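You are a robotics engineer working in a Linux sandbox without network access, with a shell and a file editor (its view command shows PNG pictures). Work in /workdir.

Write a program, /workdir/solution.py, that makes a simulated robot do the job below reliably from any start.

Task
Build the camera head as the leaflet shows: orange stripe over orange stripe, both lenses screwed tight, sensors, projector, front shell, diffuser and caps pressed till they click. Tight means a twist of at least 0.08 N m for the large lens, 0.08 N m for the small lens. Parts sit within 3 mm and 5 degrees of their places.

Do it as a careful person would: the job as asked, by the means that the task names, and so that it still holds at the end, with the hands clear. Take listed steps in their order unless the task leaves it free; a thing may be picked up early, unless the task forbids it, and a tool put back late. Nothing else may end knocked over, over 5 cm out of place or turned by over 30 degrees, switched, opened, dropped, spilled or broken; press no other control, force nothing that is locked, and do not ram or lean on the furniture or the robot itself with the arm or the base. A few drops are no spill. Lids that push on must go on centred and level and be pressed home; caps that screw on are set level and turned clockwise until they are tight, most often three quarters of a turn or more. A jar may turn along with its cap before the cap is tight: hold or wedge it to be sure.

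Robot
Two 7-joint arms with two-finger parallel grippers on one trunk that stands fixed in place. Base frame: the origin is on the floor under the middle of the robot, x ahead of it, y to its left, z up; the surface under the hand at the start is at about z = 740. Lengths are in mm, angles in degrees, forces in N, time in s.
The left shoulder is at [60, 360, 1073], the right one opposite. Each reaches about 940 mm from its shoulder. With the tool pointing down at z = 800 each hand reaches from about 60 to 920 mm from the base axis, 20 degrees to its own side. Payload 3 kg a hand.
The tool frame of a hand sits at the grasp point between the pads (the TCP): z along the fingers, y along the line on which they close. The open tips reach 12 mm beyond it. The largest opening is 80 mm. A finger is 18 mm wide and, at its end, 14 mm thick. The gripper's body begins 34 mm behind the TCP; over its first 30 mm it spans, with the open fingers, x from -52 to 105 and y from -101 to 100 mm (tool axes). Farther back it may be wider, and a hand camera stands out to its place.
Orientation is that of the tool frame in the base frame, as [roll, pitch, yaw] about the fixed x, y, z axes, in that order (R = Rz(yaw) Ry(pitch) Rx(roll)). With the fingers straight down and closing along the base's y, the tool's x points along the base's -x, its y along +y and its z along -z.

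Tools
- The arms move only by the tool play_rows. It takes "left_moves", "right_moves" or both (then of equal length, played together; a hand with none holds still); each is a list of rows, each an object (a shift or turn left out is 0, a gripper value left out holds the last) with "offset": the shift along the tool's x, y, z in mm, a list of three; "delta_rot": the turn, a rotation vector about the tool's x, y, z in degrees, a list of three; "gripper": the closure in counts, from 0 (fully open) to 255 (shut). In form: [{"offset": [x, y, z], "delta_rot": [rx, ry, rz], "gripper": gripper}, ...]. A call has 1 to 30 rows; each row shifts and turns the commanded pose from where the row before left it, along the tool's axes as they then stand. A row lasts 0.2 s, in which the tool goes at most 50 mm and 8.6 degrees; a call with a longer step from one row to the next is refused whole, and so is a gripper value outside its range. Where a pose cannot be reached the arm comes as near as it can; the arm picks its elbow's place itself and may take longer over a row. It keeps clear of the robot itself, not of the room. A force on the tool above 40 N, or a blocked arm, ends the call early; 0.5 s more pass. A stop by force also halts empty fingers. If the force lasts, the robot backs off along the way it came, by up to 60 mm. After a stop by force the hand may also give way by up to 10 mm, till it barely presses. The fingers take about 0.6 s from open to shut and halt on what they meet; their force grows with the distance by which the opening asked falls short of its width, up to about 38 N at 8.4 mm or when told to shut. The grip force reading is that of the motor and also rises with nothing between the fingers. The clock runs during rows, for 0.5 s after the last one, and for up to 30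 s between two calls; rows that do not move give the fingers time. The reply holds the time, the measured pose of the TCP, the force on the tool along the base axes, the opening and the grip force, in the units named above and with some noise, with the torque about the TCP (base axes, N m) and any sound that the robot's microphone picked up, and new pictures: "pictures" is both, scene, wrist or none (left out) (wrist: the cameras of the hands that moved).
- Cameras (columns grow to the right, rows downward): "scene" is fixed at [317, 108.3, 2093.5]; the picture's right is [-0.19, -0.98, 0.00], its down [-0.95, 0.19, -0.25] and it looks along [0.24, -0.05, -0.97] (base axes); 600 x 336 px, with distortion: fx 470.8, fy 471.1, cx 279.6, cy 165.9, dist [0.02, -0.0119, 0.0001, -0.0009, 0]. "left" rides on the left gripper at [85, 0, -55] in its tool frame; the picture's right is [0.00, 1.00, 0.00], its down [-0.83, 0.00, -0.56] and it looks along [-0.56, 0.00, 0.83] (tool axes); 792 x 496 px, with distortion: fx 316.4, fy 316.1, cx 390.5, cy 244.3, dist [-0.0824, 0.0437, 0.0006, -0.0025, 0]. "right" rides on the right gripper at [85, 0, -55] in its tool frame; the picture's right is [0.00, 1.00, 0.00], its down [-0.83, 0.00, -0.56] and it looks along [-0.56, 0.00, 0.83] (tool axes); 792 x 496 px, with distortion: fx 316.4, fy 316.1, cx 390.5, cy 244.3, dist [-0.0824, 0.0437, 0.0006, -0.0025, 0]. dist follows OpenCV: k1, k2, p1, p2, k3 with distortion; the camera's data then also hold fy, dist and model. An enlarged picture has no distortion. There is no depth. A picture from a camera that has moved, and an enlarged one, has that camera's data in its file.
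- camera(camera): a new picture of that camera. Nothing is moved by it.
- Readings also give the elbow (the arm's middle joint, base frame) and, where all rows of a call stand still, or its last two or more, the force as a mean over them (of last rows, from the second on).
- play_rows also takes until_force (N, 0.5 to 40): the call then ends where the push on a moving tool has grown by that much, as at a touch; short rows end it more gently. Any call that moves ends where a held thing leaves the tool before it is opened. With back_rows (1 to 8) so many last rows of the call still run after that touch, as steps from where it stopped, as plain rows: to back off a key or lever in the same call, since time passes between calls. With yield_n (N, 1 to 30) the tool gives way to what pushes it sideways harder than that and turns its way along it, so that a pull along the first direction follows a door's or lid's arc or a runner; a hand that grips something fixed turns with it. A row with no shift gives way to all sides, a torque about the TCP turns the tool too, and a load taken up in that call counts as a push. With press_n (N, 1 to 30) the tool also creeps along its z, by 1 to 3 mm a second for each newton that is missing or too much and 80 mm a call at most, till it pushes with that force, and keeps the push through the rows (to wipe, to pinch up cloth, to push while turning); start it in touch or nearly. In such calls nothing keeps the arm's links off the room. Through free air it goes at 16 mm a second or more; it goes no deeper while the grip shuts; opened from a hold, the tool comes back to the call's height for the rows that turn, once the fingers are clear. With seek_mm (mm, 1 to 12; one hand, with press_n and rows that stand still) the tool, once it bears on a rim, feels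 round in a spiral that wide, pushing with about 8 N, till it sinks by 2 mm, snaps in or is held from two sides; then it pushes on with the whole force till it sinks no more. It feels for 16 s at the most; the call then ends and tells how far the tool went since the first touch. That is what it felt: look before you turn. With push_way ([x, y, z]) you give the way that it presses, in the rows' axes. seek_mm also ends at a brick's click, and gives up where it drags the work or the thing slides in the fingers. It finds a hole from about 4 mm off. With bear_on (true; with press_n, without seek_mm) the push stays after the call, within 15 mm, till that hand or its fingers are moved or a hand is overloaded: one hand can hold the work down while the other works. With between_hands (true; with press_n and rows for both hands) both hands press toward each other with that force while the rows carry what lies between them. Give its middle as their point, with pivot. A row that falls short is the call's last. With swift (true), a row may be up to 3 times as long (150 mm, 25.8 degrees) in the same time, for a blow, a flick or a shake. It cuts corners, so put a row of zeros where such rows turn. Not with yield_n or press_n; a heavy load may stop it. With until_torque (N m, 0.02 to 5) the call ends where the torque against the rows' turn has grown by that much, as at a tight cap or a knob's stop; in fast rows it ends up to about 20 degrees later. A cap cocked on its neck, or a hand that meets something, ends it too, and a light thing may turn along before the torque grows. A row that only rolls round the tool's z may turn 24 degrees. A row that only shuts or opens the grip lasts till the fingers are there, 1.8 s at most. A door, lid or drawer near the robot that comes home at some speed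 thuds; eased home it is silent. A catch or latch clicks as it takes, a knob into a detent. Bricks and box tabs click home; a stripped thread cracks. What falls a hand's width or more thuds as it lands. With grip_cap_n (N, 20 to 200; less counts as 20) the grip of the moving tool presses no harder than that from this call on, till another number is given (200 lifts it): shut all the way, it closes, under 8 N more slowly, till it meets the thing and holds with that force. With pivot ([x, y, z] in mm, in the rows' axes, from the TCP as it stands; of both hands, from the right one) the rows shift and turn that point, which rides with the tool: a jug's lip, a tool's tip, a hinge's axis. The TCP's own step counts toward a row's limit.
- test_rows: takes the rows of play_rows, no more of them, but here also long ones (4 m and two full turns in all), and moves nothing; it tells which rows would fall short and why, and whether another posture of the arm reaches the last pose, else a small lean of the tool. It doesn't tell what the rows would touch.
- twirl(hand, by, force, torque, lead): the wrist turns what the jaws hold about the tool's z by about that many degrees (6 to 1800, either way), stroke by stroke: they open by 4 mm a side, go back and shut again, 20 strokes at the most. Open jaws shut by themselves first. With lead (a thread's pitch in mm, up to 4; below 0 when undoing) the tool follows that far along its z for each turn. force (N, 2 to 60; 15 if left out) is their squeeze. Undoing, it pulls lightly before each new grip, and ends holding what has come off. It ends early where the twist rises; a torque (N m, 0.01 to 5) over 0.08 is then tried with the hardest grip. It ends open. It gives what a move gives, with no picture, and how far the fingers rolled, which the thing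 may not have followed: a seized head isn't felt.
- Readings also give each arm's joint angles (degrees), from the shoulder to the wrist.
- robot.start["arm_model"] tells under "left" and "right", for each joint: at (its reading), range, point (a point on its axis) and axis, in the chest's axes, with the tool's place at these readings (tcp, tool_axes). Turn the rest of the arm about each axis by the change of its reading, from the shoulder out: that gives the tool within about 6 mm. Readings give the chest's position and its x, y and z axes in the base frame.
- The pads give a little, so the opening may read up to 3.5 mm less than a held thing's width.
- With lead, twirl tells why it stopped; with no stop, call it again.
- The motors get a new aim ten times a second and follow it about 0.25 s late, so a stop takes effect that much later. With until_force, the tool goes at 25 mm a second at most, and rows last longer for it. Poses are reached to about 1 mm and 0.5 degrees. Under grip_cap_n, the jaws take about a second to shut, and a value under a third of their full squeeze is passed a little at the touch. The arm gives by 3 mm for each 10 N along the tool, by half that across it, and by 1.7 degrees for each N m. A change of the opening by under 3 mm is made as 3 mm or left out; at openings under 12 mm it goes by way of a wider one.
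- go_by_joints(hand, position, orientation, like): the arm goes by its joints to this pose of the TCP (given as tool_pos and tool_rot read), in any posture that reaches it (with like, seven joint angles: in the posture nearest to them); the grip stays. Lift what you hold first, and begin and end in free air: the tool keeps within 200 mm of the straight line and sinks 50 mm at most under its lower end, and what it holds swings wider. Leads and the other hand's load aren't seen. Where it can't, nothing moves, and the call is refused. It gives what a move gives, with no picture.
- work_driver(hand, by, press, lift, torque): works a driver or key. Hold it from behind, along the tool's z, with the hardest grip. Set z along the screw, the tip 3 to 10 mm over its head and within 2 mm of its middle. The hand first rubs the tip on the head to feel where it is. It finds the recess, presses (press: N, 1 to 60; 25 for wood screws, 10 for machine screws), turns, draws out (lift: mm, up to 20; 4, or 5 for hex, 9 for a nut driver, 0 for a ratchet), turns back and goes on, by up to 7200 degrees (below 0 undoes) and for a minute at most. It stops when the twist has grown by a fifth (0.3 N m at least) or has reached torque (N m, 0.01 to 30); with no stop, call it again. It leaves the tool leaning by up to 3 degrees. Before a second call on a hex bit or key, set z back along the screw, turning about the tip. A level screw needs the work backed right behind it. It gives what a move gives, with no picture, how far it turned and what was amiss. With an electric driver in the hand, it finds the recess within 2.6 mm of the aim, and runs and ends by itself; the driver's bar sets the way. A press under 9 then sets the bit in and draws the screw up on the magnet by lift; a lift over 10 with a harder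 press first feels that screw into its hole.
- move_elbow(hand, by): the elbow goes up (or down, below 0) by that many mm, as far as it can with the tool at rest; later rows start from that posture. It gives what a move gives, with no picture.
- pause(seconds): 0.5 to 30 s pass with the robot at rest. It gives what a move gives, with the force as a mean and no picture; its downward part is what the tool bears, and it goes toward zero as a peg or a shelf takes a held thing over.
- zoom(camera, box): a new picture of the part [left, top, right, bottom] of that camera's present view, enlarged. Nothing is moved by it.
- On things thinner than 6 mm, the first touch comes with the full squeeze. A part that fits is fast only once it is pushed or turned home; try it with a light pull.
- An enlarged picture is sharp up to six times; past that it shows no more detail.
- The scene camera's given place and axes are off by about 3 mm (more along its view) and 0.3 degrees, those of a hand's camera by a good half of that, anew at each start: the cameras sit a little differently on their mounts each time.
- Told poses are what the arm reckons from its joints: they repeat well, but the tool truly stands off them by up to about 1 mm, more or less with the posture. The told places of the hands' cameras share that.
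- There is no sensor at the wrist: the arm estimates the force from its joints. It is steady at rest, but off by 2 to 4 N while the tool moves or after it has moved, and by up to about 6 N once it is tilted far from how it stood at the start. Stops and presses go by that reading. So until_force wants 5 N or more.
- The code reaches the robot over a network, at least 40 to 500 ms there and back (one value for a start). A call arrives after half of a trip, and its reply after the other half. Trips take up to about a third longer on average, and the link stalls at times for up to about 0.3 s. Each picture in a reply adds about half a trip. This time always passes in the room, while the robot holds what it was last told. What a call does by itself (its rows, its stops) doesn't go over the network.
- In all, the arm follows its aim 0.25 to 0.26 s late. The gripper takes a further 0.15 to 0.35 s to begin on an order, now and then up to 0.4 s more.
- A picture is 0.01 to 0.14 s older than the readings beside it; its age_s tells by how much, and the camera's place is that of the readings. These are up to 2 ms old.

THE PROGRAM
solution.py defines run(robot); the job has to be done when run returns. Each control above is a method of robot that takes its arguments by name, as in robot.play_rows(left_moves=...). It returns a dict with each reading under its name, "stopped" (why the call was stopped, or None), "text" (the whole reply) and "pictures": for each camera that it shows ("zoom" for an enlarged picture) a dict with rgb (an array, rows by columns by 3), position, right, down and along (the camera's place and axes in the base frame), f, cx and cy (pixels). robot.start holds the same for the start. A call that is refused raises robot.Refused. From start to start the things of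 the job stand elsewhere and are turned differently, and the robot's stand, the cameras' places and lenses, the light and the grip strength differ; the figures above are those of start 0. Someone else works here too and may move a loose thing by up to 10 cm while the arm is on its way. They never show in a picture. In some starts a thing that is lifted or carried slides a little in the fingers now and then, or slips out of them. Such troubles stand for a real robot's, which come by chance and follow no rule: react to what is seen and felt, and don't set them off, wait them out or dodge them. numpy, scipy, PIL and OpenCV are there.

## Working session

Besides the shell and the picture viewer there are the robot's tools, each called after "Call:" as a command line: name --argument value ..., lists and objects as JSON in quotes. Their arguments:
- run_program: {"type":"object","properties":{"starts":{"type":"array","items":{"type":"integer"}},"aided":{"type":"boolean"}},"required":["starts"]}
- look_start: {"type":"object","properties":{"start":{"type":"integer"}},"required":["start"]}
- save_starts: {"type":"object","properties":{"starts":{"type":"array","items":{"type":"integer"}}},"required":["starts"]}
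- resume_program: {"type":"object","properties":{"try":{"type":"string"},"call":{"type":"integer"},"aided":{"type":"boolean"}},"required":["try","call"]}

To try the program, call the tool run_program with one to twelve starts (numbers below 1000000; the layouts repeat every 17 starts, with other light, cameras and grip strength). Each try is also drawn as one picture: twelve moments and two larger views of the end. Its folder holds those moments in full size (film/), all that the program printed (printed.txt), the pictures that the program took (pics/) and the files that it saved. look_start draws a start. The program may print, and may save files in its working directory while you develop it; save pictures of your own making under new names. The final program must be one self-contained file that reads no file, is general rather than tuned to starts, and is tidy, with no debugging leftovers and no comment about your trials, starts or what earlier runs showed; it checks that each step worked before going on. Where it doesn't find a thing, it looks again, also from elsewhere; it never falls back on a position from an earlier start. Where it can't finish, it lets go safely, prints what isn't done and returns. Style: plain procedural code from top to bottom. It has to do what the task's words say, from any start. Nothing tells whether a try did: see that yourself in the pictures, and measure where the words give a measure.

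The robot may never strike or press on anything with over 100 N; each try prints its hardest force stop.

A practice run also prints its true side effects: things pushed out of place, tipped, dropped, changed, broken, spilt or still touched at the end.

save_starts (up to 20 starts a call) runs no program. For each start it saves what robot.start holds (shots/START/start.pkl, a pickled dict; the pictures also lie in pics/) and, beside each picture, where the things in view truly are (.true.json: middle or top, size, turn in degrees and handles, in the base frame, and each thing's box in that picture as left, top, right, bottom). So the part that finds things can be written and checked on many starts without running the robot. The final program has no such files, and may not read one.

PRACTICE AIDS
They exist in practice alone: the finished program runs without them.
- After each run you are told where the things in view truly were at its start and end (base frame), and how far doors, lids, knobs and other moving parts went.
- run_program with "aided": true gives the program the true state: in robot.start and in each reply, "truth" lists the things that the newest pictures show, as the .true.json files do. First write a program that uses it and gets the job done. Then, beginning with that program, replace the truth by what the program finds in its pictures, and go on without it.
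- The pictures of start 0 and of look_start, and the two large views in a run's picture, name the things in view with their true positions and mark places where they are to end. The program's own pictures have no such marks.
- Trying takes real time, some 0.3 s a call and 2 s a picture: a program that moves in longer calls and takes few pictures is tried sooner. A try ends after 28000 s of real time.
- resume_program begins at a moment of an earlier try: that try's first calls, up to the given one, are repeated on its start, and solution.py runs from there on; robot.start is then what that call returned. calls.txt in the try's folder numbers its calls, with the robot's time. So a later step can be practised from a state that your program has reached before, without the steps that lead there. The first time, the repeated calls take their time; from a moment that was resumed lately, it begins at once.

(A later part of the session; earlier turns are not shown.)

```bash
cd /workdir; cat src/c_fit.py src/d_motion.py
```

```text
# ---------------------------------------------------------------- fitting a shape to the edges in a picture


def project(pic, points):
    C = apply(inv(pic['T']), points)
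    return pic['f'] * C[..., :2] / np.maximum(C[..., 2:], 1.0) + (pic['cx'], pic['cy'])


def on_plane(pic, uv, z):
    """Where the rays through these pixels meet the level plane at the height z."""
    uv = (np.asarray(uv, float) - (pic['cx'], pic['cy'])) / pic['f']
    rays = np.concatenate([uv, np.ones_like(uv[..., :1])], -1) @ pic['T'][:3, :3].T
    eye = pic['T'][:3, 3]
    return eye + rays * (z - eye[2]) / np.minimum(rays[..., 2:], -1e-3)


def hidden(points, eye, solids, T, grow):
    """Which of the points the solids at the pose T hide from the eye."""
    points, eye = apply(inv(T), points), apply(inv(T), eye)
    d = eye - points
    d[np.abs(d) < 1e-6] = 1e-6
    out = np.zeros(len(points), bool)
    for x, y, hx, hy, z0, z1, is_round in solids:
        a = (np.array([x - hx, y - hy, z0]) - grow - points) / d
        b = (np.array([x + hx, y + hy, z1]) + grow - points) / d
        near, far = np.minimum(a, b).max(1), np.maximum(a, b).min(1)
        if is_round:
            e = points[:, :2] - (x, y)
            dd = (d[:, :2] ** 2).sum(1)
            mid = -(e * d[:, :2]).sum(1) / dd
            half = np.sqrt(np.maximum(mid ** 2 - ((e ** 2).sum(1) - (hx + grow) ** 2) / dd, 0))
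            near, far = np.maximum(near, mid - half), np.minimum(far, mid + half)
        out |= np.maximum(near, 0) < np.minimum(far, 1)
    return out


def contour(model, eye):
    """Points, directions and weights of the model's edges as they show from the eye, in the model's frame."""
    E = model['edges']
    points, along, n1, n2, r = E[:, :3], E[:, 3:6], E[:, 6:9], E[:, 9:12], E[:, 12:]
    view = unit(eye - points)
    a, b = (n1 * view).sum(1) > 0, (n2 * view).sum(1) > 0
    out = unit(np.cross(along, view))
    out *= np.sign((out * (n1 + n2)).sum(1, keepdims=True))
    crease = a & b
    out[crease] = unit(n1 + n2)[crease]
    points, along, weight = [points + r * out], [along], [np.where(crease & (r[:, 0] > 0), 0.3, 1.0) * (a | b)]
    for x, y, radius, _, z0, z1, is_round in model['solids']:
        if is_round:
            e = eye[:2] - (x, y)
            spread = np.arccos(radius / max(norm(e), radius))
            z = np.linspace(z0 + 0.7, z1 - 0.7, 2 + int((z1 - z0) / 1.6))
            for angle in np.arctan2(e[1], e[0]) + np.array([-spread, spread]):
                points.append(np.stack([0 * z + x + radius * np.cos(angle), 0 * z + y + radius * np.sin(angle), z], 1))
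                along.append(np.tile(Z, (len(z), 1)))
                weight.append(np.full(len(z), float(spread > 0.3)))
    return np.vstack(points), np.vstack(along), np.concatenate(weight)


def visible_edges(pic, model, T, covers, pivot):
    """The edge samples in view: pixels, normals, weights, pixels per mm, and their shift for a twist about pivot."""
    eye = pic['T'][:3, 3]
    points, along, weight = contour(model, apply(inv(T), eye))
    points, along = apply(T, points), along @ T[:3, :3].T
    uv = project(pic, points)
    height, width = pic['tone'].shape[:2]
    scale = pic['f'] / norm(points - eye, axis=1)
    tangent = project(pic, points + along) - uv
    keep = (weight > 0) & (uv > 4).all(1) & (uv < (width - 5, height - 5)).all(1) & (norm(tangent, axis=1) > 0.25 * scale)
    keep &= ~hidden(points, eye, model['solids'], T, -0.45)
    for solids, at in covers:
        keep &= ~hidden(points, eye, solids, at, 0.8)
    points, uv, weight, scale = points[keep], uv[keep], weight[keep], scale[keep]
    normal = unit(tangent[keep])[:, ::-1] * (1, -1)
    local = apply(inv(pivot), points)
    shifts = [((project(pic, apply(pivot @ twist(0.01 * d), local)) - uv) * normal).sum(1) / 0.01 for d in np.eye(6)]
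    return uv, normal, weight, scale, np.array(shifts).T


def edge_profiles(pic, uv, normal, reach):
    """How strongly the colour changes across each edge sample, from -reach to reach pixels."""
    s = np.arange(-reach - 1, reach + 2)
    tangent = normal[:, ::-1] * (1, -1)
    total = 0
    for k in (-3, -1.5, 0, 1.5, 3):
        at = (uv + k * tangent)[:, None] + s[None, :, None] * normal[:, None]
        total = total + cv2.remap(pic['tone'], at.astype(np.float32), None, cv2.INTER_LINEAR, borderMode=cv2.BORDER_REPLICATE)
    return norm(total[:, 2:] - total[:, :-2], axis=2) / 5


def nearest_edges(strength, sigma):
    """For each profile the offset of its best peak near the middle, and how clear that peak is (0 to 1)."""
    reach = strength.shape[1] // 2
    s = np.arange(-reach, reach + 1)
    peak = np.zeros(strength.shape, bool)
    peak[:, 1:-1] = (strength[:, 1:-1] >= strength[:, :-2]) & (strength[:, 1:-1] > strength[:, 2:])
    score = peak * strength / (strength + 25) * np.exp(-0.5 * (s / sigma[:, None]) ** 2)
    best = np.clip(score.argmax(1), 1, 2 * reach - 1)
    rows = np.arange(len(best))
    a, b, c = strength[rows, best - 1], strength[rows, best], strength[rows, best + 1]
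    offset = s[best] + np.clip(0.5 * (a - c) / np.minimum(a - 2 * b + c, -1e-6), -0.5, 0.5)
    return offset, b ** 2 / (b ** 2 + 25) * (score.max(1) > 0)


def search_edges(pic, model, T, covers, pivot, span):
    """The twist within +-span, out of a grid, that lays the most edge samples on edges of the picture."""
    uv, normal, weight, scale, shifts = visible_edges(pic, model, T, covers, pivot)
    if len(uv) < 15:
        return np.zeros(6)
    pixels = np.sqrt((shifts ** 2).mean(0)) * span
    step = max(0.2 * scale.mean(), 1.0)
    while np.prod(2 * np.ceil(pixels / step) + 1) > 12000:
        step *= 1.2
    axes = [np.linspace(-s, s, 2 * int(np.ceil(p / step)) + 1) for s, p in zip(span, pixels)]
    grid = np.array(list(itertools.product(*axes)))
    reach = int((np.abs(shifts) @ span).max()) + 2
    strength = edge_profiles(pic, uv, normal, reach)
    strength = cv2.GaussianBlur(strength ** 2 / (strength ** 2 + 100), (0, 0), sigmaX=step, sigmaY=1e-3)
    index = np.rint(grid @ shifts.T).astype(int) + reach
    score = strength[np.arange(len(uv)), index] @ weight
    return grid[np.argmax(score * (1 - 0.03 * ((grid / np.maximum(span, 1e-6)) ** 2).sum(1)))]


def fit(views, T, span, slack, axes=None):
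    """The pose near T that matches the views, each (picture, model, covers), and the share of edges that match.

    span is the range that is searched and slack the doubt about T, both as twists about axes (T's own by default).
    """
    pivot = T if axes is None else axes
    local = inv(pivot) @ T
    span, slack = np.array(span, float), np.array(slack, float)
    d = np.zeros(6)
    for share in (1.0, 0.3) if span.any() else ():
        at = pivot @ twist(d)
        d = d + search_edges(views[0][0], views[0][1], at @ local, views[0][2], at, share * span)
    matched = 0.0
    for sigma in (0.9, 0.6, 0.4, 0.3, 0.3, 0.25):
        H, g = np.diag(1 / slack ** 2), -d / slack ** 2
        hits = total = 0.0
        at = pivot @ twist(d)
        for pic, model, covers in views:
            uv, normal, weight, scale, shifts = visible_edges(pic, model, at @ local, covers, at)
            if len(uv) < 15:
                return T, 0.0
            width = np.maximum(sigma * scale, 1.2)
            error, clear = nearest_edges(edge_profiles(pic, uv, normal, int(3 * width.max()) + 2), width)
            w = weight * clear / (1 + (2 * error / width) ** 2) / (0.3 * scale) ** 2
            H, g = H + shifts.T @ (shifts * w[:, None]), g + shifts.T @ (w * error)
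            hits += (weight * (np.abs(error) < 1.2 * width) * np.minimum(2 * clear, 1)).sum()
            total += weight.sum()
        d = d + np.linalg.solve(H, g)
        matched = hits / total
    return pivot @ twist(d) @ local, matched


# ---------------------------------------------------------------- the robot

HANDS = ('left', 'right')
SIDE = {'left': 1, 'right': -1}
TIP = 12.0
MOUNT = frame((85, 0, -55), 0, -np.degrees(np.arctan2(85, 125))) @ frame(yaw=90)

S = {}


def other(hand):
    return 'right' if hand == 'left' else 'left'


def reading(hand, key):
    return S['reply'][f'{hand}_{key}']


def measured(hand):
    T = frame(reading(hand, 'tool_pos'))
    T[:3, :3] = Rotation.from_euler('xyz', reading(hand, 'tool_rot'), degrees=True).as_matrix()
    return T


def shoulder(hand):
    return np.array(S['robot'].start['chest position']) + S['robot'].start['arm_model'][hand]['point'][0]


def bearing(hand, T):
    d = T[:3, 3] - shoulder(hand)
    return np.degrees(np.arctan2(d[1], d[0]))


def wrist_turn(hand, T):
    """The tool's yaw against the arm's bearing, within the range of the last joint."""
    middle = -45 * SIDE[hand]
    return middle + wrap(yaw_of(T) - bearing(hand, T) - middle)


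def stretch(hand, T):
    """How far the wrist is from the shoulder at this pose of the tool; the straight arm spans 719 mm."""
    axis = T[:3, 2]
    d = T[:3, 3] - 207 * axis - shoulder(hand)
    return norm(d - 88 * unit(d - axis * (d @ axis)))


def in_reach(hand, T):
    return 260 < stretch(hand, T) < 706 and abs(wrist_turn(hand, T) + 45 * SIDE[hand]) < 152


def counts(gap):
    return int(np.clip(round(255 * (1 - gap / 80)), 0, 255))


def play(hand, rows, **options):
    """Plays the rows; tells whether they ran to their end."""
    for i in range(0, len(rows), 30):
        S['reply'] = S['robot'].play_rows(**{f'{hand}_moves': rows[i:i + 30]}, **options)
        if S['reply']['stopped']:
            return False
    return True


def rows_through(start, poses, gap=None):
    rows = []
    for T in poses:
        d = untwist(inv(start) @ T)
        rows.append({'offset': d[:3].tolist(), 'delta_rot': d[3:].tolist()})
        if gap is not None:
            rows[-1]['gripper'] = counts(gap)
        start = T
    return rows


def between(hand, a, b, step):
    """Poses from a to b on a straight line, turning the way that the wrist allows."""
    turn = wrist_turn(hand, b) + bearing(hand, b) - wrist_turn(hand, a) - bearing(hand, a)
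    turn = wrap(yaw_of(b) - yaw_of(a)) + 360 * round((turn - wrap(yaw_of(b) - yaw_of(a))) / 360)
    rest = untwist(inv(frame(yaw=turn) @ a) @ b)[3:]
    n = int(max(1, np.ceil(norm(b[:3, 3] - a[:3, 3]) / step), np.ceil((abs(turn) + norm(rest)) / 8.4)))
    poses = []
    for s in np.arange(1, n + 1) / n:
        T = frame(yaw=s * turn) @ a @ twist(np.r_[0, 0, 0, s * rest])
        T[:3, 3] = a[:3, 3] + s * (b[:3, 3] - a[:3, 3])
        poses.append(T)
    return poses


def move(hand, *targets, step=45.0, gap=None, **options):
    """Goes through the targets in straight lines; tells whether nothing stopped it."""
    poses = [S['aim'][hand]]
    for T in targets:
        poses += between(hand, poses[-1], T, step)
    done = play(hand, rows_through(poses[0], poses[1:], gap), **options)
    S['aim'][hand] = poses[-1] if done else measured(hand)
    return done


def off_by(hand, T):
    d = untwist(inv(T) @ measured(hand))
    return max(norm(d[:3]), 2 * norm(d[3:]))


def go(hand, *targets, **options):
    """A move through free air, repeated from the measured pose where it ends wide of its goal."""
    done = move(hand, *targets, **options)
    if done and off_by(hand, targets[-1]) > 1.8:
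        S['aim'][hand] = measured(hand)
        done = move(hand, targets[-1], **options)
    if off_by(hand, targets[-1]) > 3:
        S['aim'][hand] = measured(hand)
        return False
    return done


def settle(hand, T, tolerance=0.25):
    """Comes down to T again and again, always from the same side, until friction leaves no error to speak of."""
    side = frame(yaw=bearing(hand, T))[:3, 1]
    above = frame(1.5 * side + 5 * Z) @ T @ twist(np.array([0, 0, 0, 0, 0, 1.0]))
    for _ in range(4):
        if not move(hand, above, T, step=4):
            return False
        error = untwist(inv(T) @ measured(hand))
        if norm(measured(hand)[:2, 3] - T[:2, 3]) < tolerance and norm(error[3:]) < 0.35:
            break
        S['aim'][hand] = measured(hand)
    return True


def set_gap(hand, gap, **options):
    play(hand, [{'gripper': counts(gap)}], **options)


def travel(hand, T, height, gap=None):
    """Goes to T by way of the given height above the table."""
    here = S['aim'][hand]
    z = S['table'] + height
    path = [at_height(here, z)] if here[2, 3] < z - 1 else []
    if T[2, 3] < z - 1:
        path.append(at_height(T, z))
    return go(hand, *path, T, gap=gap)


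def park(hand):
    T = tool_pose((400, 430 * SIDE[hand], S['table'] + 230))
    if norm(S['aim'][hand][:3, 3] - T[:3, 3]) > 5:
        travel(hand, T, 170)


# ---------------------------------------------------------------- the hand cameras


def told_camera(picture):
    T = frame(picture['position'])
    T[:3, :3] = Rotation.from_matrix(np.stack([picture['right'], picture['down'], picture['along']], 1)).as_matrix()
    return T


def snap(hand, points=None):
    """A picture without distortion, enlarged on the points if some are given."""
    lens_data = S['robot'].start['pictures'][hand]
    size = np.array(lens_data['rgb'].shape[1::-1], float)
    low, high = np.zeros(2), size
    if points is not None:
        uv = project(dict(lens_data, T=measured(hand) @ S['mount'][hand]), points)
        uv = np.clip(uv, 0, size)
        half = size * np.clip(((uv.max(0) - uv.min(0)) / size).max() * 0.53, 1 / 12, 0.5)
        middle = np.clip((uv.max(0) + uv.min(0)) / 2, half, size - half)
        low, high = middle - half, middle + half
    picture = S['robot'].zoom(camera=hand, box=[int(v) for v in np.r_[low, high]])['pictures']['zoom']
    tool = told_camera(picture) @ inv(S['told mount'][hand])
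    tone = cv2.GaussianBlur(np.sqrt(picture['rgb'].astype(np.float32) + 8) * 20, (0, 0), 0.9)
    return {'rgb': picture['rgb'], 'tone': tone, 'f': picture['f'], 'cx': picture['cx'], 'cy': picture['cy'],
            'T': tool @ S['mount'][hand], 'tool': tool, 'fingers': (hand_solids(reading(hand, 'finger_gap')), tool)}


def calibrate(hand):
    """Finds how the camera sits on its mount from where it sees the finger pads at two openings."""
    views = []
    for gap in (14, 72):
        set_gap(hand, gap)
        gap = reading(hand, 'finger_gap')
        pic = snap(hand, apply(measured(hand), [(x, y, z) for x, z in ((-16, -12), (16, 18)) for y in (-gap / 2 - 18, gap / 2 + 18)]))
        views.append((dict(pic, T=MOUNT), finger_pads(gap), []))
    at_camera = frame(MOUNT[:3, 3])
    slack = (4, 4, 4, 0.15, 0.15, 0.15)
    guess = twist(search_edges(views[1][0], views[1][1], frame(), [], frame(), np.array([6, 6, 6, 0, 0, 0.])))
    T, matched = fit(views, guess, (0, 0, 0, 0, 0, 0), slack, guess @ at_camera)
    S['mount'][hand] = inv(T) @ MOUNT
    return matched > 0.8
```

```bash
cd /workdir; cat src/e_find.py src/f_task.py; cat mont.py
```

```text
NAMES={'camera back shell':'back shell','copper heat block':'heat block','camera front shell':'front shell','large lens cap':'large cap','small lens cap':'small cap','projector diffuser':'diffuser'}
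def survey():
    for t in S['robot'].start['truth']:
        n=NAMES.get(t['name'],t['name'])
        if n=='end bumper': n='second bumper' if 'first bumper' in S['at'] else 'first bumper'
        if n in PARTS: S['at'][n]=frame((t['centre'][0]+1.5,t['centre'][1]-1,740),t['yaw']+2)
def bounds(name, T, margin=0.0):
    a, b, c = PARTS[name]['size']
    return apply(T, list(itertools.product((-a / 2 - margin, a / 2 + margin), (-b / 2 - margin, b / 2 + margin), (0, c))))


def seat_of(name):
    return S['at']['back shell'] @ PARTS[name]['seat']


def base_model():
    models = [moved(PARTS[name]['model'], PARTS[name]['seat']) for name in S['fitted']]
    return shape(np.vstack([m['solids'] for m in models]), [m['edges'] for m in models])


def base_top():
    return base_model()['solids'][:, 5].max()


def covers(pic, *but):
    out = [pic['fingers']]
    for name, T in S['at'].items():
        if name not in but:
            out.append((base_model()['solids'] if name == 'back shell' else PARTS[name]['model']['solids'], T))
    if S['held'] and S['held'][0] not in but:
        out.append((PARTS[S['held'][0]]['model']['solids'], pic['tool'] @ S['held'][1]))
    return out


def measure(hand, name):
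    T = S['at'][name]
    model = base_model() if name == 'back shell' else PARTS[name]['model']
    points = bounds(name, T, 7)
    if name == 'back shell':
        points = np.vstack([points, points[::2] + base_top() * Z])
    pic = snap(hand, points)
    turn = 5 if PARTS[name]['turn'] else 0
    T, matched = fit([(pic, model, covers(pic, name))], T, (5, 5, 0, 0, 0, turn), (5, 5, 0.3, 0.01, 0.01, turn + 0.01))
    log('measure', name, matched, T)
    if matched > 0.55:
        S['at'][name] = frame(T[:3, 3], yaw_of(T))
    return matched > 0.55


def measure_held(hand):
    name, held = S['held']
    pic = snap(hand, bounds(name, measured(hand) @ held, 5))
    T, matched = fit([(pic, PARTS[name]['model'], [pic['fingers']])], pic['tool'] @ held, (3, 0, 3, 0, 5, 0), (3, 0.5, 3, 0.5, 5, 0.5), pic['tool'])
    log('held', name, matched, None, untwist(inv(pic['tool']) @ T @ inv(held)).round(2))
    return inv(pic['tool']) @ T


def grip_width(name, G):
    a, b, _ = PARTS[name]['size']
    return a if abs(G[0, 1]) > 0.7 else b


def grips(name):
    p = PARTS[name]
    yaws = (90, -90) if name == 'heat block' else (0, 180) if p['turn'] else range(0, 360, 15)
    return [tool_pose((p['grip_x'], 0, p['grip_z']), yaw) for yaw in yaws]


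def seats(name):
    turn = PARTS[name]['turn']
    return [seat_of(name) @ frame(yaw=y) for y in ((0,) if turn == 360 else (0, 180) if turn else range(0, 360, 15))]


def plan(name):
    best = None
    for hand in HANDS:
        for G in grips(name):
            a = S['at'][name] @ G
            for k, seat in enumerate(seats(name)):
                b = seat @ G
                if not PARTS[name]['turn'] and abs(wrap(yaw_of(b) - yaw_of(S['at']['back shell']), 180)) > 8: continue
                if in_reach(hand, a) and in_reach(hand, b):
                    cost = abs(wrist_turn(hand, a)) + abs(wrist_turn(hand, b)) + stretch(hand, a) + stretch(hand, b)
                    if best is None or cost < best[0]:
                        best = cost, hand, G, k
    return best[1:]


def pick(hand, name, G):
    width = grip_width(name, G)
    travel(hand, raised(S['at'][name] @ G, 55), 130, gap=min(80, width + 14))
    measure(hand, name)
    T = at_height(S['at'][name], S['table']) @ G
    go(hand, raised(T, 4), step=20)
    settle(hand, T)
    set_gap(hand, 0)
    log('gripped', name, None, None, reading(hand, 'finger_gap'))
    tool = measured(hand)
    d = untwist(inv(T) @ tool)
    held = twist(np.array([-d[0], 0, -d[2], 0, -d[4], 0])) @ inv(G)
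    S['held'] = name, held
    del S['at'][name]
    go(hand, raised(T, 40), step=20)


def insert(hand, name, k):
    p = PARTS[name]
    goal = lambda: seats(name)[k] @ inv(S['held'][1])
    over = base_top() + 40 - p['seat'][2, 3]
    look = raised(goal(), over)
    if p['size'][0] > 100:
        look = raised(look, 30) @ frame((0, 80 * np.sign((shoulder(hand) - look[:3, 3]) @ look[:3, 1]), 0))
    travel(hand, look, max(130, look[2, 3] - S['table']))
    measure(hand, 'back shell')
    go(hand, raised(goal(), over))
    S['held'] = name, measure_held(hand)
    T = goal()
    go(hand, raised(T, p['entry'] + 5), step=20)
    settle(hand, raised(T, p['entry'] + 3))
    log('settled', name, None, None, untwist(inv(raised(T, p['entry'] + 3)) @ measured(hand)).round(2))
    depth = lambda tag: log(tag, name, None, None, ((measured(hand)[:3, 3] - T[:3, 3]).round(2), reading(hand, 'force'), [l for l in S['reply']['text'].split('\n') if not l.startswith(('left', 'right', 'clock', 'chest'))]))
    move(hand, raised(T, 3.3 if name == 'circuit board' else -3), step=1.2, until_force=7)
    depth('touch')
    if 'lens' in name:
        for i in range(3):
            S['reply'] = S['robot'].twirl(hand=hand, by=720, torque=0.1, lead=1.0, force=25)
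            depth('twirl')
            if 'tight' in S['reply']['text'] or 'twist' in S['reply']['text']: break
        S['aim'][hand] = measured(hand)
    elif name not in ('heat block', 'circuit board'):
        for f in (10, 15, 20, 25, 30):
            play(hand, [{}] * 6, press_n=f)
            depth('press %d' % f)
        S['aim'][hand] = measured(hand)
        play(hand, [{'offset': [0, 0, -4]}] * 2)
        depth('eased')
    S['aim'][hand] = measured(hand)
    set_gap(hand, min(80, reading(hand, 'finger_gap') + 10))
    S['held'] = None
    go(hand, raised(T, over + 20), step=20)
    measure(hand, 'back shell')
    pic = snap(hand, bounds(name, seat_of(name), 10))
    T, matched = fit([(pic, p['model'], covers(pic))], seat_of(name), (0, 0, 8, 0, 0, 0), (0.5, 0.5, 5, 2, 2, 2))
    log('seated', name, matched, None, untwist(inv(seat_of(name)) @ T).round(2))
    S['fitted'].append(name)


def run(robot):
    S.update(robot=robot, reply=robot.start, at={}, fitted=['back shell'], held=None, table=740.0)
    S['aim'] = {hand: measured(hand) for hand in HANDS}
    S['mount'] = {hand: MOUNT for hand in HANDS}
    S['told mount'] = {hand: inv(measured(hand)) @ told_camera(robot.start['pictures'][hand]) for hand in HANDS}
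    for hand in HANDS:
        park(hand)
        log('calibrated', hand, None, None, (calibrate(hand), (S['mount'][hand][:3, 3] - MOUNT[:3, 3]).round(2)))
    survey()
    for name in list(PARTS)[1:]:
        hand, G, k = plan(name)
        park(other(hand))
        pick(hand, name, G)
        insert(hand, name, k)
    for hand in HANDS:
        park(hand)


def log(what, name, matched, T, extra=''):
    print(f"{S['reply']['clock']:6.1f} {what} {name}", '' if matched is None else f'm={matched:.2f}', '' if T is None else f'{T[:3, 3].round(2)} {yaw_of(T):.2f}', extra)
import sys,glob
from PIL import Image
# mont.py cols scale rot files...
cols=int(sys.argv[1]); sc=float(sys.argv[2]); rot=int(sys.argv[3]); f=sys.argv[4:]
ims=[Image.open(x).convert('RGB').rotate(rot) for x in f]
w=int(max(i.width for i in ims)*sc); h=int(max(i.height for i in ims)*sc)
W=Image.new('RGB',(w*cols,h*((len(f)+cols-1)//cols)))
for i,x in enumerate(ims): W.paste(x.resize((int(x.width*sc),int(x.height*sc)),Image.LANCZOS),((i%cols)*w,(i//cols)*h))
W.save('pics/a.png'); print(W.size)
```

```bash
cd /workdir; cat runs/010_start8/printed.txt | cut -c1-260; ls runs/010_start8 runs/010_start8/pics | head -120
```

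```text
   5.0 calibrated left   (np.True_, array([ 0.43, -0.5 ,  1.6 ]))
  10.2 calibrated right   (np.True_, array([ 0.48, -0.83,  0.96]))
  14.4 measure heat block m=1.00 [383.16 126.85 740.15] -34.55 
  22.7 gripped heat block   29.4
  27.3 measure back shell m=0.93 [596.43  39.68 740.34] 39.57 
  28.3 held heat block m=0.88  [-1.54  0.03 -0.26  0.13 -0.32 -0.07]
  34.9 settled heat block   [-0.08  0.15  0.49 -0.27 -0.02 -0.4 ]
  37.2 touch heat block   (array([-0.03, -0.36,  0.71]), [-1.9, 1.3, 1.6], ["stopped in row 8 (left hand): the force on the tool changed by as much as was asked; the commanded pose now lies on the row's line, as far along as the tool got"])
  40.0 measure back shell m=0.94 [596.28  39.83 740.37] 39.58 
  40.0 seated heat block m=0.95  [ 0.45  0.28  0.68  0.25  0.38 -0.21]
  44.1 measure circuit board m=0.94 [576.55 202.52 739.87] 41.39 
  52.4 gripped circuit board   35.3
  55.5 measure back shell m=0.87 [596.68  39.04 740.38] 39.47 
  56.7 held circuit board m=0.87  [ 0.02  0.   -0.02  0.18 -0.12  0.18]
  63.2 settled circuit board   [-0.34  0.29  0.06 -0.12  0.18  0.05]
  65.8 touch circuit board   (array([ 0.08, -0.05,  2.94]), [-2.1, 2.0, -0.8], [])
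  68.3 measure back shell m=0.63 [596.65  39.34 740.64] 39.45 
  68.3 seated circuit board m=0.89  [-0.37 -0.58  0.57 -0.08  0.13  0.04]
  71.4 measure depth sensor m=0.99 [750.55  54.34 739.93] -116.19 
  79.2 gripped depth sensor   23.2
  82.5 measure back shell m=0.77 [597.    39.03 740.61] 39.46 
  83.5 held depth sensor m=0.99  [ 0.11  0.02 -0.03 -0.05 -0.13  0.01]
  88.8 settled depth sensor   [-0.04  0.19 -0.62  0.25 -0.03 -0.02]
  91.5 touch depth sensor   (array([0.11, 0.07, 1.62]), [-4.8, 2.1, 1.7], ["stopped in row 11 (left hand): the force on the tool changed by as much as was asked; the commanded pose now lies on the row's line, as far along as the tool got"])
  93.2 press 10 depth sensor   (array([0.21, 0.07, 1.42]), [-7.7, 4.3, 10.0], [])
  95.0 press 15 depth sensor   (array([0.31, 0.07, 1.22]), [-10.4, 6.1, 17.0], [])
  96.8 press 20 depth sensor   (array([0.21, 0.17, 0.52]), [-10.2, 5.6, 18.7], ['heard: snap'])
  98.6 press 25 depth sensor   (array([0.31, 0.07, 0.52]), [-12.3, 7.0, 25.2], [])
 100.3 press 30 depth sensor   (array([0.41, 0.07, 0.52]), [-14.1, 8.0, 29.6], [])
 101.3 eased depth sensor   (array([0.41, 0.07, 0.52]), [-6.3, 3.2, 15.5], [])
 105.0 measure back shell m=0.76 [597.24  38.45 741.19] 39.57 
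 105.0 seated depth sensor m=1.00  [ 0.11 -0.08  0.12  0.01 -0.12 -0.01]
 108.3 measure colour sensor m=0.99 [729.36 320.37 740.02] -105.04 
 116.8 gripped colour sensor   23.2
 120.6 measure back shell m=0.87 [597.45  38.93 740.76] 39.68 
 121.7 held colour sensor m=0.98  [-0.56  0.03  0.01  0.01 -0.09 -0.01]
 128.3 settled colour sensor   [ 0.63 -0.18 -0.43  0.11 -0.29 -0.14]
 131.3 touch colour sensor   (array([ 0.03, -0.24,  1.33]), [-2.1, 1.9, 2.1], ["stopped in row 12 (left hand): the force on the tool changed by as much as was asked; the commanded pose now lies on the row's line, as far along as the tool got"])
 133.0 press 10 colour sensor   (array([ 0.13, -0.14,  1.23]), [-5.3, 3.6, 10.4], [])
 134.8 press 15 colour sensor   (array([ 0.23, -0.14,  1.13]), [-6.9, 4.5, 14.6], [])
 136.6 press 20 colour sensor   (array([0.13, 0.06, 0.03]), [-9.3, 4.7, 19.8], ['heard: snap'])
 138.4 press 25 colour sensor   (array([ 0.23, -0.04,  0.03]), [-11.0, 5.3, 24.0], [])
 140.2 press 30 colour sensor   (array([ 0.43, -0.04,  0.03]), [-13.2, 6.8, 30.2], [])
 141.1 eased colour sensor   (array([ 0.53, -0.04,  0.03]), [-3.4, 4.2, 12.3], [])
 144.9 measure back shell m=0.85 [597.75  38.6  740.58] 39.62 
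 144.9 seated colour sensor m=0.97  [-0.08 -0.32  0.78  0.15 -0.34  0.09]
 148.9 measure dot projector m=1.00 [692.13 193.49 739.79] -55.69 
 156.8 gripped dot projector   0.0
 161.7 measure back shell m=0.90 [597.97  38.41 741.  ] 39.56 
 162.7 held dot projector m=0.58  [ 4.31 -0.01  1.34 -0.02 -1.11  0.01]
 169.3 settled dot projector   [-0.31  0.19  0.32 -0.12 -0.11  0.17]
 172.1 touch dot projector   (array([ 0.21, -0.17,  1.48]), [-4.6, 2.1, 0.6], ["stopped in row 11 (left hand): the force on the tool changed by as much as was asked; the commanded pose now lies on the row's line, as far along as the tool got"])
 173.8 press 10 dot projector   (array([ 0.31, -0.27,  1.48]), [-8.8, 4.6, 11.2], [])
 175.6 press 15 dot projector   (array([ 0.31, -0.27,  1.48]), [-10.5, 5.6, 15.7], [])
 177.4 press 20 dot projector   (array([ 0.31, -0.27,  1.38]), [-9.5, 5.2, 19.1], [])
 179.2 press 25 dot projector   (array([ 0.41, -0.37,  1.38]), [-11.1, 6.2, 23.4], [])
 180.9 press 30 dot projector   (array([ 0.51, -0.37,  1.38]), [-14.3, 8.2, 31.7], [])
 181.9 eased dot projector   (array([ 0.51, -0.37,  1.48]), [-5.6, 4.1, 16.0], [])
 185.7 measure back shell m=0.90 [597.77  38.53 740.79] 39.53 
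 185.7 seated dot projector m=0.45  [-0.34 -0.03  7.09  0.4   0.86  0.41]
 191.9 measure front shell m=0.96 [ 475.32 -237.6   740.1 ] -71.37 
 200.4 gripped front shell   53.9
 206.3 measure back shell m=0.89 [596.38  38.5  741.03] 39.70 
 207.7 held front shell m=0.90  [ 0.37 -0.03 -0.02 -0.01  0.01  0.02]
 214.6 settled front shell   [-0.24  0.08 -0.89  0.09  0.01 -0.07]
 217.5 touch front shell   (array([0.54, 0.01, 0.19]), [0.6, 3.5, 2.3], ["stopped in row 11 (right hand): the force on the tool changed by as much as was asked; the commanded pose now lies on the row's line, as far along as the tool got"])
 219.3 press 10 front shell   (array([0.64, 0.21, 0.09]), [0.1, 1.3, 8.1], [])
 221.1 press 15 front shell   (array([ 1.04,  0.51, -0.01]), [-1.2, 0.4, 13.8], [])
 222.8 press 20 front shell   (array([ 1.04,  0.51, -0.11]), [-2.5, 0.0, 19.4], [])
 224.6 press 25 front shell   (array([ 0.94,  0.71, -0.21]), [-4.0, -1.2, 23.5], [])
 226.4 press 30 front shell   (array([ 0.84,  0.31, -1.11]), [-6.4, -3.2, 28.1], ['heard: snap'])
 227.4 eased front shell   (array([ 0.84,  0.31, -1.11]), [-1.1, 1.6, 14.7], [])
 231.5 measure back shell m=0.34 [591.36  42.06 740.86] 39.64 
 231.5 seated front shell m=0.95  [ 0.19 -0.93 -1.55  0.31 -0.15  0.  ]
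 234.7 measure first bumper m=0.95 [748.16 -97.47 740.2 ] -62.76 
 243.1 gripped first bumper   47.4
 247.1 measure back shell m=0.88 [596.5   37.3  741.01] 39.53 
 248.2 held first bumper m=0.88  [-0.97  0.1  -0.43 -0.13  0.78  0.08]
 254.9 settled first bumper   [-0.25  0.15  0.27  0.27 -0.02 -0.09]
 256.4 touch first bumper   (array([-0.3 ,  0.38, 40.13]), [-0.4, 1.5, 1.2], ["stopped in row 5 (right hand): the force on the tool changed by as much as was asked; the commanded pose now lies on the row's line, as far along as the tool got"])
 258.2 press 10 first bumper   (array([-0.1 ,  0.58, 40.03]), [-3.0, -0.5, 9.9], [])
 260.0 press 15 first bumper   (array([ 0.1 ,  0.78, 39.93]), [-2.9, -1.0, 12.4], [])
 261.7 press 20 first bumper   (array([ 0.3 ,  1.28, 40.03]), [-5.0, -0.9, 20.2], [])
 263.5 press 25 first bumper   (array([ 0.7 ,  1.48, 39.93]), [-6.1, -1.3, 24.4], [])
 265.3 press 30 first bumper   (array([ 1.2 ,  1.48, 39.83]), [-6.4, -0.6, 28.4], [])
 266.3 eased first bumper   (array([ 1.6 ,  1.18, 39.93]), [0.9, 3.5, 12.7], [])
 270.2 measure back shell m=0.83 [597.83  38.06 739.41] 39.70 
 270.2 seated first bumper m=0.41  [ 0.02 -0.03  7.38 -1.25  0.13  1.06]
 276.0 measure second bumper m=0.93 [608.02 313.02 739.87] -77.40 
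 284.5 gripped second bumper   47.4
 289.7 measure back shell m=0.90 [598.69  38.51 739.29] 39.65 
 290.7 held second bumper m=0.82  [-0.94 -0.04 -0.26  0.03 -0.19 -0.01]
 297.5 settled second bumper   [ 0.44  0.03  0.04 -0.27  0.01 -0.06]
 299.1 touch second bumper   (array([-0.26, -0.46, 42.07]), [-4.2, 2.4, 0.1], ["stopped in row 5 (left hand): the force on the tool changed by as much as was asked; the commanded pose now lies on the row's line, as far along as the tool got"])
 300.9 press 10 second bumper   (array([ 0.14, -0.56, 41.87]), [-6.9, 3.3, 10.0], [])
 302.7 press 15 second bumper   (array([ 0.24, -0.36, 41.87]), [-6.6, 2.7, 13.8], [])
 304.5 press 20 second bumper   (array([ 0.64, -0.36, 41.67]), [-8.0, 3.2, 19.6], [])
 306.2 press 25 second bumper   (array([ 1.14, -0.16, 41.57]), [-9.6, 3.5, 24.0], [])
 308.0 press 30 second bumper   (array([ 1.44, -0.46, 41.67]), [-9.6, 4.8, 29.6], [])
 309.0 eased second bumper   (array([ 2.14,  0.24, 41.87]), [-1.2, 3.0, 15.3], [])
 313.2 measure back shell m=0.91 [598.97  38.18 739.26] 39.53 
 313.2 seated second bumper m=0.37  [-0.04 -0.11 -4.16  0.64 -0.44  1.03]
 319.9 measure large lens m=0.96 [586.87 -89.49 740.08] -98.00 
 328.2 gripped large lens   29.1
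 331.3 measure back shell m=0.73 [597.93  38.18 739.29] 39.62 
 332.3 held large lens m=0.97  [-0.29 -0.01 -0.17 -0.01 -0.13 -0.  ]
 337.3 settled large lens   [ 0.15 -0.11  0.03 -0.01 -0.23  0.12]
 339.5 touch large lens   (array([ 0.05, -0.68,  4.97]), [0.3, 2.1, 0.7], ["stopped in row 8 (right hand): the force on the tool changed by as much as was asked; the commanded pose now lies on the row's line, as far along as the tool got"])
 394.7 twirl large lens   (array([-0.35, -1.28,  3.97]), [1.3, 2.8, -0.9], ['fingers rolled: 720.0', 'strokes: 6'])
 457.8 twirl large lens   (array([-0.95, -1.68,  3.07]), [1.0, 3.4, -1.2], ['fingers rolled: 673.0', 'strokes: 7', 'stopped: the twist at the wrist rose to the torque asked for'])
 460.3 measure back shell m=0.71 [596.44  36.56 739.5 ] 39.08 
 460.3 seated large lens m=0.98  [-0.56 -0.06  0.94 -0.03  0.63 -0.  ]
 462.7 measure small lens m=0.90 [ 644.59 -169.24  740.2 ] -97.00 
 470.5 gripped small lens   22.9
 474.4 measure back shell m=0.84 [595.94  36.24 739.87] 39.07 
 475.5 held small lens m=0.97  [-0.57 -0.01 -0.6  -0.13  0.02  0.  ]
 482.5 settled small lens   [-0.05 -0.67  0.47  0.07  0.02 -0.13]
 484.9 touch small lens   (array([ 0.16, -0.08,  4.93]), [0.6, 2.6, -0.5], ["stopped in row 9 (right hand): the force on the tool changed by as much as was asked; the commanded pose now lies on the row's line, as far along as the tool got"])
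 537.6 twirl small lens   (array([ 0.86, -0.98,  4.23]), [-0.4, 2.1, -0.2], ['fingers rolled: 720.0', 'strokes: 6'])
 600.4 twirl small lens   (array([ 1.46, -2.08,  3.63]), [0.1, 3.0, -0.8], ['fingers rolled: 682.0', 'strokes: 7', 'stopped: the twist at the wrist rose to the torque asked for'])
 603.1 measure back shell m=0.78 [596.09  34.67 740.18] 37.97 
 603.1 seated small lens m=0.96  [-0.07  0.07  0.68 -0.03  0.18 -0.  ]
 606.1 measure diffuser m=0.95 [ 565.11 -261.37  740.08] -117.00 
 613.9 gripped diffuser   16.4
 617.4 measure back shell m=0.83 [596.22  35.25 739.89] 37.94 
 618.5 held diffuser m=0.95  [ 0.33 -0.   -1.05  0.03  0.28 -0.  ]
 625.3 settled diffuser   [-0.08 -0.5   0.94  0.13 -0.02  0.14]
 627.1 touch diffuser   (array([0.28, 0.06, 5.06]), [0.8, 1.8, 1.3], ["stopped in row 6 (right hand): the force on the tool changed by as much as was asked; the commanded pose now lies on the row's line, as far along as the tool got"])
 628.9 press 10 diffuser   (array([0.58, 0.26, 5.06]), [-2.1, -0.7, 9.5], [])
 630.6 press 15 diffuser   (array([0.68, 0.26, 4.96]), [-2.5, -0.3, 14.4], [])
 632.4 press 20 diffuser   (array([0.58, 0.36, 4.66]), [-5.1, -2.1, 20.2], [])
 634.2 press 25 diffuser   (array([0.78, 0.56, 4.66]), [-6.8, -3.4, 24.3], [])
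 636.0 press 30 diffuser   (array([0.88, 0.66, 4.66]), [-6.9, -5.5, 29.7], [])
 637.0 eased diffuser   (array([1.38, 0.96, 4.56]), [0.3, 0.7, 14.1], [])
 640.7 measure back shell m=0.82 [596.57  34.87 740.01] 37.88 
 640.7 seated diffuser m=0.59  [-0.06 -0.09 -4.23 -1.06  0.25  0.  ]
 643.4 measure large cap m=0.95 [ 692.96 -161.76  739.99] -88.00 
 651.7 gripped large cap   34.7
 654.7 measure back shell m=0.77 [596.59  34.8  739.96] 38.02 
 655.8 held large cap m=0.97  [-0.83 -0.01 -0.38 -0.02  0.33  0.  ]
 662.2 settled large cap   [ 0.42 -0.57 -0.03 -0.32  0.13  0.22]
 664.9 touch large cap   (array([ 0.72, -0.11,  5.82]), [1.6, 2.7, -0.2], ["stopped in row 11 (right hand): the force on the tool changed by as much as was asked; the commanded pose now lies on the row's line, as far along as the tool got"])
 666.7 press 10 large cap   (array([ 0.52, -0.11,  4.42]), [-2.4, -0.2, 8.7], ['heard: snap'])
 668.4 press 15 large cap   (array([ 0.52, -0.11,  4.42]), [-4.6, -1.9, 14.9], [])
 670.2 press 20 large cap   (array([ 0.62, -0.01,  4.32]), [-6.4, -3.3, 19.1], [])
 672.0 press 25 large cap   (array([0.92, 0.09, 3.62]), [-6.9, -3.1, 24.6], [])
 673.8 press 30 large cap   (array([0.92, 0.29, 3.52]), [-9.3, -4.9, 31.1], [])
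 674.7 eased large cap   (array([0.92, 0.29, 3.52]), [-3.5, -0.4, 14.0], [])
 678.5 measure back shell m=0.62 [596.53  35.35 740.23] 37.86 
 678.5 seated large cap m=0.97  [-0.05  0.02  4.23 -0.19  0.05 -0.  ]
 681.5 measure small cap m=0.93 [ 713.89 -215.07  740.16] -156.00 
 690.0 gripped small cap   28.8
 693.7 measure back shell m=0.64 [597.04  36.29 740.  ] 37.84 
 694.8 held small cap m=0.98  [-0.18  0.01 -0.61  0.16  0.47  0.  ]
 701.6 settled small cap   [-0.89 -0.53 -0.7  -0.14 -0.03  0.14]
 704.3 touch small cap   (array([ 0.22, -0.98,  5.7 ]), [-0.5, 2.2, 0.2], ["stopped in row 10 (right hand): the force on the tool changed by as much as was asked; the commanded pose now lies on the row's line, as far along as the tool got"])
 706.0 press 10 small cap   (array([ 0.12, -1.08,  4.5 ]), [-4.8, -0.7, 9.5], ['heard: snap'])
 707.8 press 15 small cap   (array([ 0.22, -0.98,  4.5 ]), [-6.4, -1.7, 14.9], [])
 709.6 press 20 small cap   (array([ 0.62, -0.58,  4.3 ]), [-7.0, -3.7, 20.4], [])
 711.4 press 25 small cap   (array([ 0.92, -0.48,  4.2 ]), [-8.7, -5.1, 24.1], [])
 713.1 press 30 small cap   (array([ 1.32, -0.28,  3.5 ]), [-8.8, -4.8, 29.2], [])
 714.1 eased small cap   (array([ 1.32, -0.18,  3.5 ]), [-2.3, -0.7, 14.5], [])
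 718.3 measure back shell m=0.47 [598.07  36.6  740.03] 37.80 
 718.3 seated small cap m=0.96  [-0.16 -0.15  4.39  0.35  0.04 -0.  ]
runs/010_start8:
calls.txt
film
film.png
pics
printed.txt
solution.py

runs/010_start8/pics:
000_left.json
000_left.png
000_right.json
000_right.png
000_scene.json
000_scene.png
003_zoom.json
003_zoom.png
006_zoom.json
006_zoom.png
009_zoom.json
009_zoom.png
012_zoom.json
012_zoom.png
014_zoom.json
014_zoom.png
026_zoom.json
026_zoom.png
028_zoom.json
028_zoom.png
039_zoom.json
039_zoom.png
040_zoom.json
040_zoom.png
042_zoom.json
042_zoom.png
053_zoom.json
053_zoom.png
056_zoom.json
056_zoom.png
067_zoom.json
067_zoom.png
068_zoom.json
068_zoom.png
071_zoom.json
071_zoom.png
082_zoom.json
082_zoom.png
085_zoom.json
085_zoom.png
103_zoom.json
103_zoom.png
104_zoom.json
104_zoom.png
107_zoom.json
107_zoom.png
117_zoom.json
117_zoom.png
120_zoom.json
120_zoom.png
139_zoom.json
139_zoom.png
140_zoom.json
140_zoom.png
142_zoom.json
142_zoom.png
153_zoom.json
153_zoom.png
155_zoom.json
155_zoom.png
173_zoom.json
173_zoom.png
174_zoom.json
174_zoom.png
178_zoom.json
178_zoom.png
189_zoom.json
189_zoom.png
191_zoom.json
191_zoom.png
209_zoom.json
209_zoom.png
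210_zoom.json
210_zoom.png
212_zoom.json
212_zoom.png
222_zoom.json
222_zoom.png
224_zoom.json
224_zoom.png
242_zoom.json
242_zoom.png
243_zoom.json
243_zoom.png
246_zoom.json
246_zoom.png
256_zoom.json
256_zoom.png
258_zoom.json
258_zoom.png
275_zoom.json
275_zoom.png
276_zoom.json
276_zoom.png
281_zoom.json
281_zoom.png
290_zoom.json
290_zoom.png
292_zoom.json
292_zoom.png
305_zoom.json
305_zoom.png
306_zoom.json
306_zoom.png
308_zoom.json
308_zoom.png
318_zoom.json
318_zoom.png
320_zoom.json
320_zoom.png
334_zoom.json
```

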